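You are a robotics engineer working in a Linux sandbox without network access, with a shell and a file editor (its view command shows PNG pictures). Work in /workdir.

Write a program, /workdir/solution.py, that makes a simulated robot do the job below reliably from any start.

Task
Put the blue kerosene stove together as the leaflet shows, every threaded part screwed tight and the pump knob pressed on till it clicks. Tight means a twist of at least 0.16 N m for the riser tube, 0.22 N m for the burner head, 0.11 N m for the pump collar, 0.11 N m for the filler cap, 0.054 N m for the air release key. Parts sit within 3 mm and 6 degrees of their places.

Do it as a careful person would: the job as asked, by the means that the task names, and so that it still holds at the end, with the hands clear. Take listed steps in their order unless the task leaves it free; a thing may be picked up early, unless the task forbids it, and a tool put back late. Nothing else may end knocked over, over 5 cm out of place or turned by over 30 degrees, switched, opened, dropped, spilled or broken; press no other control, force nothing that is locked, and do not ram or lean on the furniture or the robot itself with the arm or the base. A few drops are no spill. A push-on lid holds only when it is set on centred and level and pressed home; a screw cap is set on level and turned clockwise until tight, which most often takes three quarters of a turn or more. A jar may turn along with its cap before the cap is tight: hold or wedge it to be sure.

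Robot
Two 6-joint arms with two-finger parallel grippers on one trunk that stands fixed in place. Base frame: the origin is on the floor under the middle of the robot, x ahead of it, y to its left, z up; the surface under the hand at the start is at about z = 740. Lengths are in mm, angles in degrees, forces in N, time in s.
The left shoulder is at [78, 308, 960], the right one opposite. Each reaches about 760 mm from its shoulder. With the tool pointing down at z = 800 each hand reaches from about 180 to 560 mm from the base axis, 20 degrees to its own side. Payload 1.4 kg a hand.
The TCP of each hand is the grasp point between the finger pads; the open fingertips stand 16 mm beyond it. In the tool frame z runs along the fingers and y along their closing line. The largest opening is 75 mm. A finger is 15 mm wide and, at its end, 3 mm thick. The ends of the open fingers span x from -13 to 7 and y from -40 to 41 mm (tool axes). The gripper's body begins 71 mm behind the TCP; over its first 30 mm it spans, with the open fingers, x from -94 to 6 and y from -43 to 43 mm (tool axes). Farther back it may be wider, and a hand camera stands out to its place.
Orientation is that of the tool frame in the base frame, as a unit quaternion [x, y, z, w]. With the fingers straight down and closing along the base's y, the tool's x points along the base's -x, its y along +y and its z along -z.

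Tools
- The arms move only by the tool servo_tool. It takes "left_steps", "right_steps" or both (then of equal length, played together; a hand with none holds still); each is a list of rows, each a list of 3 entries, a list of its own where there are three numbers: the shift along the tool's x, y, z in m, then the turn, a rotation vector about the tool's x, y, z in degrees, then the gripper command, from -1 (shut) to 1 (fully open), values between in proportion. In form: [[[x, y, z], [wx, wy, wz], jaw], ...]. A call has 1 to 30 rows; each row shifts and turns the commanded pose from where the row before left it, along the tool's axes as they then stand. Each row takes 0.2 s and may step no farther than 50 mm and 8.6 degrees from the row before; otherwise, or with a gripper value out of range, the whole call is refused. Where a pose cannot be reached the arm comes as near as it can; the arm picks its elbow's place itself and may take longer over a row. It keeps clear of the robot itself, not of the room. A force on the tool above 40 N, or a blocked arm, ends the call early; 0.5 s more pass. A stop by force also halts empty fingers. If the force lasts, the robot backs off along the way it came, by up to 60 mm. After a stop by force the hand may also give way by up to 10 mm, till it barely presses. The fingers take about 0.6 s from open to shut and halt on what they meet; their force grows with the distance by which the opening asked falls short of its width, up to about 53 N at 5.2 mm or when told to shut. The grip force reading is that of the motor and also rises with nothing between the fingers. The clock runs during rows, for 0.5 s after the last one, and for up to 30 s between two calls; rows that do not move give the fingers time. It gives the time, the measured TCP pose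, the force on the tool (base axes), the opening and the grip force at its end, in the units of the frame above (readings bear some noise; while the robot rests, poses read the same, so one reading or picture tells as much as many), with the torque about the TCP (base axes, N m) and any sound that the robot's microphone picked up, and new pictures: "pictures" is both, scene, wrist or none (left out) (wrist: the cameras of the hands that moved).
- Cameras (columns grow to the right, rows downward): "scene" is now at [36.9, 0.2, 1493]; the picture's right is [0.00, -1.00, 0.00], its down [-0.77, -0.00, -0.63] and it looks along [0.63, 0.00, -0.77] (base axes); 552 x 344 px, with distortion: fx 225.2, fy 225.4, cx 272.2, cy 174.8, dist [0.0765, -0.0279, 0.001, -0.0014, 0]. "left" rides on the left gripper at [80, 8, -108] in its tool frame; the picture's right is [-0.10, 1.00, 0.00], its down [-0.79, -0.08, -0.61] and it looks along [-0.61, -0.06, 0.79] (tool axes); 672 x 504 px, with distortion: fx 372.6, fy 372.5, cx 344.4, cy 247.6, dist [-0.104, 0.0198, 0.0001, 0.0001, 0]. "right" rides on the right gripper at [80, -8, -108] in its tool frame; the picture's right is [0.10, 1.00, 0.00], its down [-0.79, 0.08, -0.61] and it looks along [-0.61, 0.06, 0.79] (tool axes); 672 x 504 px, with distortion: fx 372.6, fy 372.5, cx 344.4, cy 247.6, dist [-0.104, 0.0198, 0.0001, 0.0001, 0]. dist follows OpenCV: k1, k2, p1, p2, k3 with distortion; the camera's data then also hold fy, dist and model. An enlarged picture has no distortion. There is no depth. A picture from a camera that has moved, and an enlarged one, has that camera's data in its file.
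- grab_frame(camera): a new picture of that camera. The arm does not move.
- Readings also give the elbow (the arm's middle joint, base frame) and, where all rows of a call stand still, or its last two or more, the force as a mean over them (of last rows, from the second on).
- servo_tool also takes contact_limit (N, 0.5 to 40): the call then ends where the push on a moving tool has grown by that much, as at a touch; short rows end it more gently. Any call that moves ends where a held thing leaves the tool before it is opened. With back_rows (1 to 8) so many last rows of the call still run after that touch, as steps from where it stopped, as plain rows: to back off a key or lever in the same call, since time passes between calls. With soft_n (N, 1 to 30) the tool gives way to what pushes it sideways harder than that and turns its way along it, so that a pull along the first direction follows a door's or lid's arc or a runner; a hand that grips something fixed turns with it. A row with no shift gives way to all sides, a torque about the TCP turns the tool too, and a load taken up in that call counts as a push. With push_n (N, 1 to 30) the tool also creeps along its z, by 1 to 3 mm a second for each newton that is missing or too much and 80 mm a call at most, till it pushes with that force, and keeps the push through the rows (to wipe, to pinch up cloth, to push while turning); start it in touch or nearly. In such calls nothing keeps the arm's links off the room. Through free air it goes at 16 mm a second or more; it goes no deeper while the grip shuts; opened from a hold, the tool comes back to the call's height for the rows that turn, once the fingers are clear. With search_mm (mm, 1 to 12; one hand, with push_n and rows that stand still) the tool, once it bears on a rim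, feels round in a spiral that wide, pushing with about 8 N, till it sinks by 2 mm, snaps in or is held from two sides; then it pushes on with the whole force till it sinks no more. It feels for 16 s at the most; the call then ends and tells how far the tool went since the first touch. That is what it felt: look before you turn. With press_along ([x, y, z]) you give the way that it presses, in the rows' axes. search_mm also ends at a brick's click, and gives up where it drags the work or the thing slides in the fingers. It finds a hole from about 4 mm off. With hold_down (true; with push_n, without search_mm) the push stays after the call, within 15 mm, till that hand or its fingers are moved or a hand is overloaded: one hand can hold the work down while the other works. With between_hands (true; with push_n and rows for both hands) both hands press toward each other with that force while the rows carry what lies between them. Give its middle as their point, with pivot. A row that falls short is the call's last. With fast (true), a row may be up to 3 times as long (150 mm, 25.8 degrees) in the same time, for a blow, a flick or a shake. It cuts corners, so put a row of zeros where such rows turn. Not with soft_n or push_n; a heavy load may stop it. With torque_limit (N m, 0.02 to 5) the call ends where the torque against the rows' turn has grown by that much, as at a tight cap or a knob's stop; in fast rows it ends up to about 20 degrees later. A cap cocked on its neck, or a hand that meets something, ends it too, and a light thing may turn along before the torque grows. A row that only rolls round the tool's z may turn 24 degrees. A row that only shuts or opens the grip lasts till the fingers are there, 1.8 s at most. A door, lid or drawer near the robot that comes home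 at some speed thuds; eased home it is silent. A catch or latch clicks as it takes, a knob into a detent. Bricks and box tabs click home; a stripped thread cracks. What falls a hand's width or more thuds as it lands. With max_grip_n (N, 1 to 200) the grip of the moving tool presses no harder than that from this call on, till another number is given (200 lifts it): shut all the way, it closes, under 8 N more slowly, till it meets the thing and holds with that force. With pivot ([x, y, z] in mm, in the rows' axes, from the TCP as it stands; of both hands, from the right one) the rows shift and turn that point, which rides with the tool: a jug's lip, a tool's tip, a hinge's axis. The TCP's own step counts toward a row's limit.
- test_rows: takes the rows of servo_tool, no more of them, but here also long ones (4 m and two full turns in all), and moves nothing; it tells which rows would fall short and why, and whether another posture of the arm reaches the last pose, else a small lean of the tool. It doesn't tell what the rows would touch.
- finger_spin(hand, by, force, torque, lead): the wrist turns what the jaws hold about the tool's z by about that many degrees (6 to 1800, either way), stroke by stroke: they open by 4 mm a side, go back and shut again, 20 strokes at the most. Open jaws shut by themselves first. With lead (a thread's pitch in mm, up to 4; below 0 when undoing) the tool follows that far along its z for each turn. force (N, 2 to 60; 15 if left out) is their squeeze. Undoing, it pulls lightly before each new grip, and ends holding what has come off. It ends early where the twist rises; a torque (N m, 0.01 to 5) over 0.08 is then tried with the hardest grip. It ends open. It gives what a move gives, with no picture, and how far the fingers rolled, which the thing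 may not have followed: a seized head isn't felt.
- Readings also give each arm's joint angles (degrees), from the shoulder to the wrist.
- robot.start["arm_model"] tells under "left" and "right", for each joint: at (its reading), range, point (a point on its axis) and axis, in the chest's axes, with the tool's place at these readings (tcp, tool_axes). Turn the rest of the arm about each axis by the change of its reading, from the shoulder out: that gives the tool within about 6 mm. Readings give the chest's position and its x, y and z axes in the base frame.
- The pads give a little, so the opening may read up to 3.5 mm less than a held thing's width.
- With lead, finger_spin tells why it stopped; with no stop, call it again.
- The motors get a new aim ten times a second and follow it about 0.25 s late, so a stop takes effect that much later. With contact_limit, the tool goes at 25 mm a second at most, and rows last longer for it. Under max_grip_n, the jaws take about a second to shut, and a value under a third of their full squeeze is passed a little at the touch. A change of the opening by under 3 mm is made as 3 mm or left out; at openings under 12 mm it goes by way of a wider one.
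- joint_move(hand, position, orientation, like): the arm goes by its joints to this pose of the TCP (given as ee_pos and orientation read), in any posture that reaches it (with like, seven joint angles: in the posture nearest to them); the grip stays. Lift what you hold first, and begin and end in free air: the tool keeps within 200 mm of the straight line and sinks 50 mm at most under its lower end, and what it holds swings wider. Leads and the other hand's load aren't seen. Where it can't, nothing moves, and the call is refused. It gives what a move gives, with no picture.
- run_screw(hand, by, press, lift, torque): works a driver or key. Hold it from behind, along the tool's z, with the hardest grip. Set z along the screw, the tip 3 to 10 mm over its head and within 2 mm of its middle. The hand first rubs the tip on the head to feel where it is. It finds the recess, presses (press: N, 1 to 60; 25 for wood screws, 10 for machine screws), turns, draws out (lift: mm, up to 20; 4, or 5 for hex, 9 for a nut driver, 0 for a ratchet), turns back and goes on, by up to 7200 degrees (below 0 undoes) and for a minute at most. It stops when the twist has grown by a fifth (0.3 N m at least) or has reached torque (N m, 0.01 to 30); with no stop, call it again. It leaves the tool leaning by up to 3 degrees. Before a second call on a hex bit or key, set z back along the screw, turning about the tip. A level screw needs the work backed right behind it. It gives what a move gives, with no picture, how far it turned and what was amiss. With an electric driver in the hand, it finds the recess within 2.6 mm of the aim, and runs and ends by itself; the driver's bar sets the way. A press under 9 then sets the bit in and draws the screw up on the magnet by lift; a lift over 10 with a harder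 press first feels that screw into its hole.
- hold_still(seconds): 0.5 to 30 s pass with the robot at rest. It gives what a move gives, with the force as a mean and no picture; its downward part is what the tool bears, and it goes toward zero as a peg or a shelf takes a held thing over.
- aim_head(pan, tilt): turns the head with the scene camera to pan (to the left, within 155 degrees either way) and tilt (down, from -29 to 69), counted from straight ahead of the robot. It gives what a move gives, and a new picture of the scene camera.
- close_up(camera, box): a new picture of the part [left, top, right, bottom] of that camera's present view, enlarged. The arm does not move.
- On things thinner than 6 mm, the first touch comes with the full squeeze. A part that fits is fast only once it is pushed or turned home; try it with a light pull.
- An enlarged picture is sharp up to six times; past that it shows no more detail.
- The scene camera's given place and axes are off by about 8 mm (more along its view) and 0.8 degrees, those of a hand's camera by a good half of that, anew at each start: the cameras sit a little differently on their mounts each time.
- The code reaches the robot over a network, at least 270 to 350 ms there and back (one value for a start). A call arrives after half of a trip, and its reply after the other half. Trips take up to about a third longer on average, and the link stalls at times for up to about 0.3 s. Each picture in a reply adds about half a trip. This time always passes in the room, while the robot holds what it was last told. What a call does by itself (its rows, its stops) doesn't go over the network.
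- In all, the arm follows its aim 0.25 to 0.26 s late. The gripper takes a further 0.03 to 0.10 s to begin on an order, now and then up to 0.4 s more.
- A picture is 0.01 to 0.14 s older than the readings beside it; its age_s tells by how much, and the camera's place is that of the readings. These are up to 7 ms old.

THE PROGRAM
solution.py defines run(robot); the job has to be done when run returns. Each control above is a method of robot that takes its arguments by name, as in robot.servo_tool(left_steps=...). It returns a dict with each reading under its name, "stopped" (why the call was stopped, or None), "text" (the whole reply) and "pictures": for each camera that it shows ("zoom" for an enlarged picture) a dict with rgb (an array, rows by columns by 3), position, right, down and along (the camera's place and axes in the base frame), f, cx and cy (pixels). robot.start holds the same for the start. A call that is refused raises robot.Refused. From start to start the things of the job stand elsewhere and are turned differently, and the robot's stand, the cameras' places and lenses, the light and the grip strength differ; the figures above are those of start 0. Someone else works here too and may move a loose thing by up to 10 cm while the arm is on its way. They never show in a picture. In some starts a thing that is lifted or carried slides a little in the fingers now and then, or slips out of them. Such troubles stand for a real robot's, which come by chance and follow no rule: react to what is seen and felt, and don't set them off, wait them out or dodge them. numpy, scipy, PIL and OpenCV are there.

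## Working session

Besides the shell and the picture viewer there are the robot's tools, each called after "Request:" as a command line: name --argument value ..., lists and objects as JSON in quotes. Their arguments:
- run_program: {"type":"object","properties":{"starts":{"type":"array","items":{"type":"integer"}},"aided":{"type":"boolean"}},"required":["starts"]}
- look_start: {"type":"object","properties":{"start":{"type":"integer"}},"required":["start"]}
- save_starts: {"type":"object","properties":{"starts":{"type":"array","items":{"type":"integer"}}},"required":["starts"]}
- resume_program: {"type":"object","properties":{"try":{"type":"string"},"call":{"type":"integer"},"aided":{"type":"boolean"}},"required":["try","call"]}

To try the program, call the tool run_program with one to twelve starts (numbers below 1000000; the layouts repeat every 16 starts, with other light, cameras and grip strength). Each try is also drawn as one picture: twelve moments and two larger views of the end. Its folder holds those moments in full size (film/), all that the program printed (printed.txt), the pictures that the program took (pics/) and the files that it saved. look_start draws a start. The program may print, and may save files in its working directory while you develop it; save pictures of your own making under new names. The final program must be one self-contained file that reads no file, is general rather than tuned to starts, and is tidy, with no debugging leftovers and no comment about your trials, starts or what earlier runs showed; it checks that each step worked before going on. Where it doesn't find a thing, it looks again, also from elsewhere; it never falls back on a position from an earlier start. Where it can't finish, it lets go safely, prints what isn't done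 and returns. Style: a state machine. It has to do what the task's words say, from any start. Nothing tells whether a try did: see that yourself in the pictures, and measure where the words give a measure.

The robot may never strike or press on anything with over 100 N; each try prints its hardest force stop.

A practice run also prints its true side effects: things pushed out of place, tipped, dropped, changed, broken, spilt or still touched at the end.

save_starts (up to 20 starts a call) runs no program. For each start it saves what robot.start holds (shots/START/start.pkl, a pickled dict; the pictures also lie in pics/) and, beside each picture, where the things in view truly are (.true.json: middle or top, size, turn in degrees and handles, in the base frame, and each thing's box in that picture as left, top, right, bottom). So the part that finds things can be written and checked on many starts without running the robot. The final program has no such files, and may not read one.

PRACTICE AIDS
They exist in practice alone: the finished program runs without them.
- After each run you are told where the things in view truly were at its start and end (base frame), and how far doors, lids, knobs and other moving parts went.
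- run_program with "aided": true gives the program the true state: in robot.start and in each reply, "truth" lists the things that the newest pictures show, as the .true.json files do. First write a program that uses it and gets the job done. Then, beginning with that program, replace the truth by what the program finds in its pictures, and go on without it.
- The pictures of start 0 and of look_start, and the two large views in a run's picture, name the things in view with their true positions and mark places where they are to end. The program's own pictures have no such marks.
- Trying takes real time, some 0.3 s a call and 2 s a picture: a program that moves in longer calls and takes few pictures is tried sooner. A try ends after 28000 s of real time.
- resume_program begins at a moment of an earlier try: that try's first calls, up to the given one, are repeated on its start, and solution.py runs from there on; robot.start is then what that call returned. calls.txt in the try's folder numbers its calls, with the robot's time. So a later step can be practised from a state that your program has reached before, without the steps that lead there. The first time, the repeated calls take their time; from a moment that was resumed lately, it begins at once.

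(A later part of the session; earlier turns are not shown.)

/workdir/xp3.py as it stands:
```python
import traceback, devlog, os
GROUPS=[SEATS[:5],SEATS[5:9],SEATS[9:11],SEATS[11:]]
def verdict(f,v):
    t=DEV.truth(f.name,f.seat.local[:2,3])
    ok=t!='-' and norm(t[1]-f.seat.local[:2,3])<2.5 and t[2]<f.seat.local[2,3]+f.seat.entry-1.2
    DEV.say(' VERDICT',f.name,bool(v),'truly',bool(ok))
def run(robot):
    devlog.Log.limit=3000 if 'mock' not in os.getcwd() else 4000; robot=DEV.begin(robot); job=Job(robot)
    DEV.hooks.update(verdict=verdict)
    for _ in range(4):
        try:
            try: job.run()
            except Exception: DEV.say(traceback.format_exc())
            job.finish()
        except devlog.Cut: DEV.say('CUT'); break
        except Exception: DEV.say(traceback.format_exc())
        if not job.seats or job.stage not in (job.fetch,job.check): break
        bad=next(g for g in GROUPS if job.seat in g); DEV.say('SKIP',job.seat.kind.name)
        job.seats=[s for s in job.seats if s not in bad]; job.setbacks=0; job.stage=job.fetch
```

```bash
cd /workdir && ls && wc -l src/* && tail -30 runs/mock_start1009/dev.txt
```

```text
__pycache__
a0.txt
an1.py
an2.py
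an3.py
an4.py
an5.py
bias.py
build.py
calls.py
col1.py
dd.py
dd2.py
dd3.py
devlog.py
devtap.py
df0.txt
df1.txt
dg0.txt
dg1.txt
dropdraw.py
dropfuzz.py
dv.py
dv2.py
ed.py
exp.py
exp2.py
far.py
fin.py
fit2.py
fit_finger.py
fit_part.py
fit_tank.py
fixA.py
fixB.py
fixC.py
fixD.py
fixE.py
fixF.py
fuzz.py
fz0.txt
fz1.txt
ih.py
ih2.py
ih3.py
ih4.py
ih5.py
ih6.py
inh.py
ins.sh
j0.py
jl.py
kn.py
kv.py
kv2.py
kv3.py
leg3.py
leg4.py
lg.sh
lib0.py
m0.txt
m13.txt
mock.py
mont.py
mover.py
ov.py
pa.py
pf0.txt
pf1.txt
pics
planfuzz.py
r0.txt
r1.txt
ral.py
reach.py
refit.py
replay.py
rg.py
rod.py
rollf.py
rollg.py
rollh.py
rp.py
runs
shots
shv.py
sl2.py
slips.py
solution.py
src
src_017
src_018
src_021
src_022
src_023
src_024
src_025
src_026
src_029
src_034
start0
t1.py
t13.py
t2.py
t550.py
t_a.py
t_arr.py
t_tone.py
tankmv.py
th.py
tl.py
tone1.py
tone2.py
tp.py
tr.py
trk.py
ts1.py
tw.py
tw2.py
unused.py
v
why.py
xp1.py
xp2.py
xp3.py
xp4.py
xp5.py
xp_haul.py
yawt.py
yawt2.py
      0 src/__pycache__
     98 src/a_geom.py
    339 src/b_vision.py
    258 src/c_models.py
    147 src/c_search.py
     58 src/d_chain.py
    193 src/e_arm.py
     51 src/f_belief.py
    226 src/g_bench.py
    264 src/h_hand.py
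    369 src/i_plans.py
    187 src/j_skills.py
    424 src/k_fitting.py
    423 src/l_job.py
   3037 totalwc: src/__pycache__: Is a directory
```

```bash
cd /workdir && tail -40 runs/mock_start1009/dev.txt | cut -c1-220; cat xp5.py; cat build.py
```

```text
529s c298 p99 STATE fetch
529s c298 p99 ===== burner head 141MB
534s c300 p100 adopt ((r head 165 .53 None))
534s c300 p100 SETBACK Trouble('the burner head is not where it seemed to be')
534s c300 p100 STATE recover
536s c302 p100 STATE resume
536s c302 p100 STATE search
540s c304 p101 adopt ((r head 64 .60 None))
544s c310 p106 adopt ((r head 64 .61 None) (er cap 0 .97 2) (collar 0 .96 3) (se key 0 .95 3) (er cap 0 .99 3) (er cap 0 .98 2) (p knob 0 .97 3) (t ring 0 .96 3))
544s c315 p111 adopt ((r head 64 .61 None) (er cap 0 .97 1) (collar 0 .95 0) (se key 0 .94 1) (er cap 0 .97 1) (er cap 0 .98 0) (p knob 0 .96 0) (t ring 0 .95 0))
544s c320 p116 adopt ((r head 64 .67 None) (er cap 0 .97 0) (collar 0 .96 0) (se key 0 .95 1) (er cap 0 .99 1) (er cap 0 .98 1) (p knob 0 .97 1) (t ring 0 .96 3))
554s c322 p117 adopt ((r head 64 .52 None))
557s c324 p118 adopt ((r head 64 .66 None))
560s c326 p119 adopt ((r head 64 .28 None))
563s c328 p120 adopt ((r head 64 .61 None))
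567s c330 p121 adopt ((r head 64 .61 None))
570s c332 p122 adopt ((r head 0 0 None))
578s c335 p123 adopt ((r head 165 .70 13))
578s c335 p123 STATE resume
578s c335 p123 STATE examine
583s c336 p123 STATE resume
583s c336 p123 STATE fetch
583s c336 p123 ===== burner head 143MB
583s c336 p123 SETBACK Trouble('the burner head is out of reach')
583s c336 p123 STATE recover
585s c338 p123 STATE resume
585s c338 p123 STATE fetch
585s c338 p123 ===== burner head 143MB
585s c338 p123 SETBACK Trouble('the burner head is out of reach')
585s c338 p123 STATE recover
587s c340 p123 STATE resume
587s c340 p123 STATE fetch
587s c340 p123 ===== burner head 143MB
587s c340 p123 SETBACK Trouble('the burner head is out of reach')
587s c340 p123 STATE recover
589s c342 p123 STATE resume
589s c342 p123 STATE fetch
589s c342 p123 ===== burner head 143MB
589s c342 p123 SETBACK Trouble('the burner head is out of reach')
591s c344 p123 SKIP burner head
exec(open('/workdir/xp3.py').read().split('def run(')[0])
DROPS={}
def taken(grasp):
    job,hand,part=DEV.job,grasp.hand,grasp.thing
    if job.stage!=job.fetch or part.kind is not job.seat.kind or SEATS.index(job.seat) not in DROPS: return
    try: fit=Fitting(grasp,job.seat)
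    except Trouble: return
    f=DROPS.pop(SEATS.index(job.seat))
    path=hand.route(hand.joints,hand.joints_for(fit.hover_pose(job.seat.clear,fit.tip)),hand.jaw)
    path=[j for a,b in zip([hand.joints]+path,path) for j in np.linspace(a,b,4)[1:]]
    hand.follow(path[:max(1,int(f*len(path)))][::-3][::-1],fast=True)
    DEV.say('DROP',part.kind.name,f,part.place)
    hand.send(hand.rows([hand.order]*4,min(grasp.width+8,75))); part.carrier,c=None,part.carrier; hand.send(hand.rows([hand.order]*2,0)); part.carrier=c
    raise Trouble('let drop')
def run(robot):
    devlog.Log.limit=3000 if 'mock' not in os.getcwd() else 4000; robot=DEV.begin(robot); job=DEV.job=Job(robot)
    DEV.hooks.update(verdict=verdict,taken=taken)
    R=np.random.default_rng(DEV.start)
    if DEV.start not in (550,552,561):
        n=DEV.start
        DROPS.update({(5,11,7,6,11)[n%5]:R.uniform(.15,.6),(0,2,3,4,1,2)[n%6]:R.uniform(.5,.85),(9,10,12,13)[n%4]:R.uniform(.6,.95)})
    for _ in range(4):
        try:
            try: job.run()
            except Exception: DEV.say(traceback.format_exc())
            job.finish()
        except devlog.Cut: DEV.say('CUT'); break
        except Exception: DEV.say(traceback.format_exc())
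        if not job.seats or job.stage not in (job.fetch,job.check): break
        bad=next(g for g in GROUPS if job.seat in g); DEV.say('SKIP',job.seat.kind.name)
        for p in job.bench.load_of(None):
            if (p.fallen or not p.known) and any(s.kind is p.kind.upright for s in bad): job.bench.parts.remove(p)
        job.seats=[s for s in job.seats if s not in bad]; job.setbacks=0; job.stage=job.fetch
"python3 build.py [final] : src/*.py -> solution.py"
import sys,glob,re
final='final' in sys.argv
out=[] if final else ["import sys; sys.path.insert(0,'/workdir')\n"]
for f in sorted(glob.glob('/workdir/src/*.py')):
    L=[l for l in open(f) if not re.match(r'from [a-z]_\w+ import \*',l) and not(final and l.rstrip().endswith('# dev'))]
    out.append(''.join(L).strip('\n')+'\n\n\n')
if len(sys.argv)>1 and not final: out.append(open(sys.argv[1]).read())
s=re.sub(r'\n{4,}','\n\n\n',''.join(out)).rstrip()+'\n'
s=re.sub(r'\n\n\n(    def |    @)',r'\n\n\1',s)
open('/workdir/solution.py','w').write(s); compile(s,'solution.py','exec'); print(s.count('\n'),'lines')
```

```bash
cd /workdir && cat src/l_job.py
```

```text
from k_fitting import *


# ---------------------------------------------------------------------------
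# The job, as a state machine: each state does one step and returns the next state
# ---------------------------------------------------------------------------

SEATS = [Seat(RISER, pose(29.6 * UP), 9, 10, 2.5, turns=1440, squeeze=22),
         Seat(CUP, pose(75.2 * UP), 11.7, 10, 3.2),
         Seat(HEAD, pose(78 * UP), 9, 10, 3.2, turns=1455, squeeze=15),
         Seat(INNER_CAP, pose(111.5 * UP), 12.3, 6, 4.5),
         Seat(OUTER_CAP, pose(111.5 * UP), 6.8, 6, 4.5, peg=True, clear=18),
         *(Seat(LEG, SOCKETS[index] @ pose(-33.8 * UP), 33.8, 10, 4.5, peg=True, drop=22, push=1.2) for index in (2, 0, 1)),
         Seat(RING, pose(153.4 * UP), 10.5, 0, 0),
         Seat(FILLER_CAP, pose(NECK - 12 * UP), 12, 5, 5, turns=1080, squeeze=23),
         Seat(KEY, pose(NECK + 4.8 * UP), 7.2, 7, 2.1, turns=1080, squeeze=14),
         Seat(PLUNGER, pose(BARREL - 62 * UP), 63.5, 8, 4.5, peg=True, drop=25, landing=2, push=1.2),
         Seat(COLLAR, pose(BARREL - 11 * UP), 11, 6, 3, turns=1080, squeeze=23, clear=49),
         Seat(KNOB, pose(BARREL + 29 * UP), 9, 10, 2.5)]
LOOKOUTS = [vec(x, y, TABLE) for y in (-460, -260, -60, 60, 260, 460) for x in (330, 580)]
CHECK_SIDES = ((-70, 0, 5), (70, 0, 5), (20, 20, 5), (-20, -20, 5))
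MOST_STATES, MOST_SETBACKS, MOST_MOVES, MOST_HAULS = 400, 8, 12, 4


class Job:
    """Stage is the state to come back to after a setback or a side task."""

    def __init__(self, robot):
        self.robot, self.bench = robot, Bench(robot)
        self.left, self.right = self.hands = [Hand(robot, side, self.bench) for side in SIDES]
        self.seats = list(SEATS)
        self.stage = self.survey
        self.haul = self.grasp = self.fitting = None
        self.setbacks = self.hauls = 0
        self.drawbacks, self.moves = {}, Counter()
        self.tried, self.laid_out, self.fitted = [], [], []

    def run(self):
        state = self.stage
        for _ in range(MOST_STATES):
            DEV.say('STATE', state.__name__)  # dev
            try:
                state = state()
            except (Trouble, self.robot.Refused, np.linalg.LinAlgError) as trouble:
                print(f'Setback: {trouble}')
                DEV.say('SETBACK', repr(trouble)[:200])  # dev
                self.setbacks += 1
                state = self.recover if self.setbacks <= MOST_SETBACKS else None
            if state is None:
                return

    # Helpers

    @property
    def seat(self):
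        return self.seats[0]

    def begin(self, stage):
        self.stage, self.setbacks = stage, 0
        return stage

    def parts_for(self, seat):
        return [part for part in self.bench.parts if part.kind.upright is seat.kind and part.known and part not in self.fitted]

    def fitter_of(self, part):
        return self.left if part.kind.upright in (RING, LEG) else self.right

    def use(self, hand):
        """Get the other hand out of this one's way."""
        for other in self.hands:
            if other is not hand:
                other.park()
        return hand

    def look_round(self, hand, views):
        """Look at the tank from several places; returns how often it showed."""
        point, count = self.bench.tank.middle, 0
        for view in views:
            if self.use(hand).visit(point, *view):
                view = hand.look()
                count += bool(self.bench.sight_tank([view]))
                if self.hauls:
                    self.bench.refresh(view)
        return count

    def scan(self, points):
        """Look at these places on the table with the hands' cameras, for as long as parts are missing."""
        for point in points:
            hand = nearest_first(self.hands, point)[0]
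            if self.bench.missing and self.use(hand).visit(point, 330):
                self.bench.discover([hand.look()], self.bench.missing)

    def pick(self, grasp):
        """Take a part, after a setback a little higher or lower; False if it has moved and the plan is void."""
        self.grasp, self.fitting = grasp, None
        self.use(grasp.hand)
        if not sight_before_grasp(grasp):
            return False
        take(grasp, pose((0, 3, 0, -3)[self.setbacks % 4] * (not grasp.thing.kind.angle) * UP))
        return True

    def shift(self, part, plan):
        """Carry out a plan (grasp, pose on the table); False if there is none, or if the part was moved too often."""
        self.moves[part] += 1
        if not plan or self.moves[part] > MOST_MOVES:
            return False
        if self.pick(plan[0]):
            put_down(*plan)
        return True

    def relay(self, part, taker, keep_off=NO_POSTS):
        """Take a step toward having a loose part upright and within the taker's easy reach; False if there is none."""
        return self.shift(part, turning_plan(self.hands, part, keep_off) or relay_plan(self.hands, part, taker, keep_off))

    def look_closely(self, part):
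        """Look at a loose part from close by, after each setback from another side; returns the hand and its view."""
        rolls, others = np.roll((0, 50, -50, 90, -90), -self.setbacks), self.bench.bodies([part])
        for hand, roll, distance in product(nearest_first(self.hands, part.place), rolls, (190, 260, 330)):
            if self.use(hand).visit(part.middle, max(distance, 3 * part.kind.reach), roll, past=others):
                view = hand.look()
                self.bench.tell_apart(view, part)
                if part not in self.bench.refresh(view, part):
                    part.lose()
                    raise Trouble(f'the {part.kind.name} is not where it seemed to be')
                return hand, view
        return None, None

    def push(self, part, planner):
        """Move a part that cannot be gripped by a stroke of the fingers; False if the planner finds none."""
        view = self.look_closely(part)[1]
        if view:
            self.bench.sight(part, [view])
        for hand in nearest_first(self.hands, part.place):
            stroke = planner(hand, part)
            if stroke:
                rake(self.use(hand), stroke)
                part.lose()
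                return True
        return False

    def bring_near(self, part):
        """Take a step toward having a loose part handy; False if there is none."""
        taker = self.fitter_of(part)
        if part.carrier or self.moves[part] > MOST_MOVES or is_handy(taker, part):
            return False
        hand = nearest_first(self.hands, part.place)[0]
        too_far = norm((part.place - hand.base)[:2]) > 470 and not grasps(hand, part)
        return self.relay(part, taker) or too_far and self.push(part, rake_plan)

    def pick_one(self, parts, slacks):
        """Take one of the parts in a grasp fit for the next seat; returns the next state, or None if there is no such grasp."""
        for part in parts:
            grasp = grasp_for_seat(self.hands, part, self.seat, slacks)
            if grasp:
                return self.insert if self.pick(grasp) else self.fetch

    def make_handy(self, parts):
        """Stand one of the parts up or bring it near; returns the next state, or None if neither can be done."""
        part = next((part for part in parts if not part.carrier), parts[0])
        if part.kind.angle and part.kind.upright in LONG_KINDS:
            plan = raising_plan(self.hands, part, self.seat)
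            if plan and self.pick(plan[0]):
                stand_up(*plan)
                return self.insert
            if plan or self.shift(part, laying_plan(self.hands, part, self.seat)):
                return self.resume
        return self.resume if self.bring_near(part) else None

    def rate_places(self):
        hardest = next(seat for seat in SEATS if seat.kind is LEG)
        self.drawbacks = {place: drawback(place, self.left, hardest) + 100 * self.tried.count(place) for place in WORK_PLACES}
        DEV.say('drawbacks', list(self.drawbacks.values()))  # dev

    def can_work_at(self, seat):
        """Whether the tank stands so that a hand can reach this seat with its part."""
        if seat.kind in LONG_KINDS:
            return any(grasp_for_seat(self.hands, part, seat, [0]) for part in self.parts_for(seat))
        part = Thing(seat.kind, np.eye(4))
        ways = (Grasp(self.fitter_of(part), part, *seat.kind.holds[0], pitch) for pitch in seat.pitches)
        return any(seatings(grasp.hand, part, seat, grasp.grip, grasp.width) for grasp in ways)

    def in_place(self, frame):
        """Whether a part sits well; the ring, which nothing centres, is held to a closer measure while tries are left."""
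        miss, kind = frame[:3, 3] - self.seat.local[:3, 3], self.seat.kind
        play = 2.4 if kind is RING and self.setbacks < 5 else 3
        return norm(miss[:2]) < play and miss[2] < (4.5 if kind is LEG else 3) and lean_of(frame) < 6

    # States that get things ready

    def survey(self):
        """Find the things on the table with the head's camera."""
        for hand in self.hands:
            hand.jump(hand.parking)
        for aim in HEAD_AIMS:
            if not self.bench.rack or self.bench.missing:
                self.bench.survey(aim, self.bench.load_of(None))
        if not self.bench.rack:
            raise Trouble('the tank or the rack is not in sight')
        return self.begin(self.calibrate)

    def calibrate(self):
        """Learn where each hand's fingers and camera truly are."""
        before = self.bench.tank.frame
        for hand in self.hands:
            for across in (300, 380, 220):
                self.use(hand).travel(pose((330, hand.sign * across, 985), tool_axes(0)), 50)
                if hand.find_fingers(hand.look()):
                    break
            if not self.look_round(hand, ((330, 0), (300, -hand.sign * 50))):
                raise Trouble(f'the tank does not show to the {hand.side} hand')
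        self.bench.realign(before)
        if self.use(self.left).visit(apply(self.bench.rack.frame, 40 * UP), 330):
            sight_rack(self.bench, self.left.look())
        self.rate_places()
        return self.begin(self.clear_way)

    def clear_way(self):
        """Plan the tank's way to where both hands can work on it, and take away what stands there."""
        plan = haul_plan(self.bench, *self.hands, self.drawbacks)
        if not plan:
            self.look_round(self.left, ((300, 40), (300, -40)))
            raise Trouble('there is no way to bring the tank within reach')
        self.haul, in_way = plan
        DEV.say('haul', self.haul.place, self.haul.bow, [part.kind.name for part in in_way])  # dev
        for part in sorted(in_way, key=lambda part: norm(part.place - self.right.base)):
            if any(self.relay(part, taker, self.haul.swept) for taker in (self.fitter_of(part), self.left)):
                return self.resume
        return self.move_tank

    def move_tank(self):
        grip_tank(self.bench, self.haul)
        self.hauls += 1
        drag_tank(self.bench, self.haul)
        release_tank(*self.hands)
        for hand in self.hands[::-1]:
            self.look_round(hand, ((270, -80), (250, 0, 0, 10), (270, 80)))
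        DEV.say('tank', self.bench.tank.place, yaw_of(self.bench.tank.frame), DEV.truth('tank'), [self.can_work_at(seat) for seat in self.seats])  # dev
        if all(map(self.can_work_at, self.seats)) or self.hauls >= MOST_HAULS:
            return self.begin(self.lay_out)
        if norm((self.bench.tank.place - self.haul.at(1)[:3, 3])[:2]) < 10:
            self.tried.append(self.haul.place)
        self.rate_places()
        return self.clear_way

    def lay_out(self):
        """While the stove is low, bring near the parts that no hand could take straight to their seats."""
        for seat in self.seats:
            for part in self.parts_for(seat):
                if part.carrier is None and part.kind is not RING and part not in self.laid_out:
                    if not grasp_for_seat(self.hands, part, seat) and self.bring_near(part):
                        return self.resume
                    self.laid_out.append(part)
        return self.begin(self.fetch)

    # States that fit one part

    def fetch(self):
        """Pick up the next part, or first get it to where and how it can be picked up; at need with a stretched arm."""
        if not self.seats:
            return None
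        DEV.say('=====', self.seat.kind.name)  # dev
        parts = self.parts_for(self.seat)
        if not parts:
            return self.search
        state = self.pick_one(parts, (4, 1)) or self.make_handy(parts) or self.pick_one(parts, (-2,))
        if state:
            return state
        if any(self.push(part, nudge_plan) for part in parts if not part.carrier and self.moves[part] < MOST_MOVES):
            return self.resume
        raise Trouble(f'the {self.seat.kind.name} is out of reach')

    def insert(self):
        self.fitting = Fitting(self.grasp, self.seat)
        self.fitting.insert()
        self.stage = self.check
        return self.screw if self.seat.threaded else self.release

    def screw(self):
        self.fitting.screw()
        return self.release

    def release(self):
        self.stage = self.check
        self.fitting.release()
        return self.check

    def check(self):
        """See that the part sits in its place, a large one from three sides.

        The plunger's bright rod does not show well; it was felt into the barrel.
        """
        hand, part = self.fitting.hand, self.fitting.part
        if part.kind is PLUNGER:
            return self.tick_off
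        views = stove_views(hand, part)
        seen = None if part.kind.large else seen_on_stove(self.bench, part, views)
        if seen is None or not self.in_place(seen):
            visits = (side for side in CHECK_SIDES if any(hand.visit(part.middle, way, *side) for way in (240, 280, 330)))
            views += [view for _ in islice(visits, 2) for view in stove_views(hand, part)]
            found = seen_on_stove(self.bench, part, views)
            seen = seen if found is None else found
        if seen is None:
            part.lose()
            self.stage = self.fetch
            raise Trouble(f'the {part.kind.name} is not on the stove')
        if self.in_place(seen) and self.fitting.secure:
            return self.tick_off
        part.local = seen
        return self.take_again

    def tick_off(self):
        self.fitted.append(self.fitting.part)
        self.seats.pop(0)
        return self.begin(self.fetch)

    def take_again(self):
        """Grip a part that is on the stove but not home, to screw it on or to set it in anew."""
        hand, part, seat = self.fitting.hand, self.fitting.part, self.seat
        self.setbacks += 1
        self.grasp = grasp_for_seat([hand], part, seat, (4, 1, -2))
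        if not self.grasp or self.setbacks > MOST_SETBACKS:
            raise Trouble(f'the {part.kind.name} does not sit well')
        miss = part.local[:3, 3] - seat.local[:3, 3]
        engaged = seat.threaded and miss[2] < seat.entry - 2.5 and norm(miss[:2]) < 3.5
        hand.travel(self.grasp.before(self.grasp.back), self.grasp.jaw)
        view = hand.look()
        if part.kind is RING:
            yaw = yaw_of(aligned(view, part, self.bench.bodies([part]))) - yaw_of(part.frame)
            part.local = part.local @ flat_pose((0, 0, 0), wrap(yaw, RING.period))
        error = hand.locate_tank([view]) @ inverse(self.bench.tank.frame)
        frame = error @ part.frame
        self.stage = self.check
        take(self.grasp, error, lift=not engaged)
        if not engaged:
            self.stage = self.fetch
            return self.insert
        self.fitting = Fitting(self.grasp, seat, frame, self.fitting.turned)
        return self.screw

    # States that deal with setbacks

    def recover(self):
        """Get the hands into a known state: a large part is tried again as it is held, a small one is taken anew."""
        for hand in self.hands:
            if hand.held and self.fitting:
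                firm = has_hold(hand, self.grasp.width)
                if firm and self.seat.kind.large:
                    return self.insert
                if not firm and self.fitting.over_seat:
                    return self.release
            self.empty(hand)
        return self.resume

    def empty(self, hand):
        """Put down what the hand still holds. A part that slips out just above its hole in the rack drops back in."""
        part, grasp, rack = hand.held, self.grasp, self.bench.rack
        if part and hand.width > 2:
            set_aside(grasp)
        elif part and grasp.carrier is rack and norm((part.frame - rack.frame @ grasp.origin)[:2, 3]) < 12:
            part.local, part.carrier, part.fallen = grasp.origin, rack, True
        elif part:
            part.lose()
        if hand.jaw == 0:
            hand.let_go(hand.width + 22)
            hand.withdraw()
        hand.send(hand.rows([hand.order]), max_grip_n=200)

    def resume(self):
        """Take up the stage again, once it is known where and how each part lies that has fallen."""
        fallen = [part for part in self.bench.load_of(None) if part.fallen]
        if not fallen:
            return self.stage
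        return self.examine if all(part.known for part in fallen) else self.search

    def search(self):
        """Look for missing parts: where they were last, then with the head's camera, then all over with the hands'.

        After several setbacks all loose parts are told apart anew, as one may have been taken for another.
        """
        bench, missing = self.bench, self.bench.missing
        self.scan([part.place for part in missing if part.fallen])
        for aim in HEAD_AIMS[:3]:
            if bench.missing:
                for hand in self.hands:
                    hand.park()
                bench.survey(aim, bench.load_of(None) if self.setbacks > 3 else bench.missing)
        self.scan(LOOKOUTS)
        if bench.missing == missing:
            self.setbacks += 2
            for part in missing:
                part.fallen = True
            raise Trouble('nowhere in sight: ' + ', '.join(part.kind.name for part in missing))
        return self.resume

    def examine(self):
        """Look closely at a part that has fallen, to see how it rests."""
        part = next(part for part in self.bench.loose if part.fallen)
        hand = self.look_closely(part)[0]
        if hand:
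            self.bench.recognise(hand.look(part.middle, np.clip(70 / part.kind.reach, 1, 2.5)), part)
        part.fallen = False
        return self.resume

    def finish(self):
        """Leave the hands empty and clear of the work, and tell what is not done."""
        for hand in self.hands:
            try:
                self.empty(hand)
                hand.park()
            except (Trouble, self.robot.Refused) as trouble:
                print(f'The {hand.side} hand could not be parked: {trouble}')
        if self.seats:
            print('Not done: ' + ', '.join(seat.kind.name for seat in self.seats))
        else:
            print('The stove is put together.')


def run(robot):
    robot = DEV.begin(robot)  # dev
    job = Job(robot)
    DEV.hook('job', job)  # dev
    job.run()
    job.finish()
```

```bash
cd /workdir && grep -n "DROP" runs/mock_start1009/dev.txt | cut -c1-200; sed -n '/DROP burner/,+25p' runs/mock_start1009/dev.txt | cut -c1-240; rm -rf src_035; cp -r src src_035; python3 build.py xp5.py
```

```text
180:406s c206 p46 DROP burner head .61 [387.9 -91.4 904.7]
406s c206 p46 DROP burner head .61 [387.9 -91.4 904.7]
409s c208 p46 SETBACK Trouble('let drop')
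409s c208 p46 STATE recover
415s c212 p46 STATE resume
415s c212 p46 STATE search
417s c214 p47 adopt ((r head 64 .58 None))
421s c220 p52 adopt ((r head 64 .61 None))
421s c225 p57 adopt ((r head 64 .61 None))
421s c230 p62 adopt ((r head 64 .67 None))
431s c232 p63 adopt ((r head 64 .52 None))
434s c234 p64 adopt ((r head 64 .64 None))
437s c236 p65 adopt ((r head 64 .28 None))
440s c238 p66 adopt ((r head 64 .59 None))
444s c240 p67 adopt ((r head 64 .61 None))
447s c242 p68 adopt ((r head 0 0 None))
456s c245 p69 adopt ((r head 165 .70 30))
456s c245 p69 STATE resume
456s c245 p69 STATE examine
464s c248 p70 adopt ((r head 165 .61 8) (er cap 0 .97 1) (se key 0 .94 1) (er cap 0 .96 1))
464s c249 p71 recognise burner head 165 ((0 0 .54 .61 35) (64 -18 .69 .11 -78) (165 -63 .63 .31 -14) (64 162 .57 .19 -41) (165 120 .60 .36 -6)) -
464s c249 p71 STATE resume
464s c249 p71 STATE fetch
464s c249 p71 ===== burner head 183MB
467s c251 p72 adopt ((r head 165 .43 None) (er cap 0 .97 1) (se key 0 .95 0))
467s c251 p72 SETBACK Trouble('the burner head is not where it seemed to be')
467s c251 p72 STATE recover
3062 lines
```

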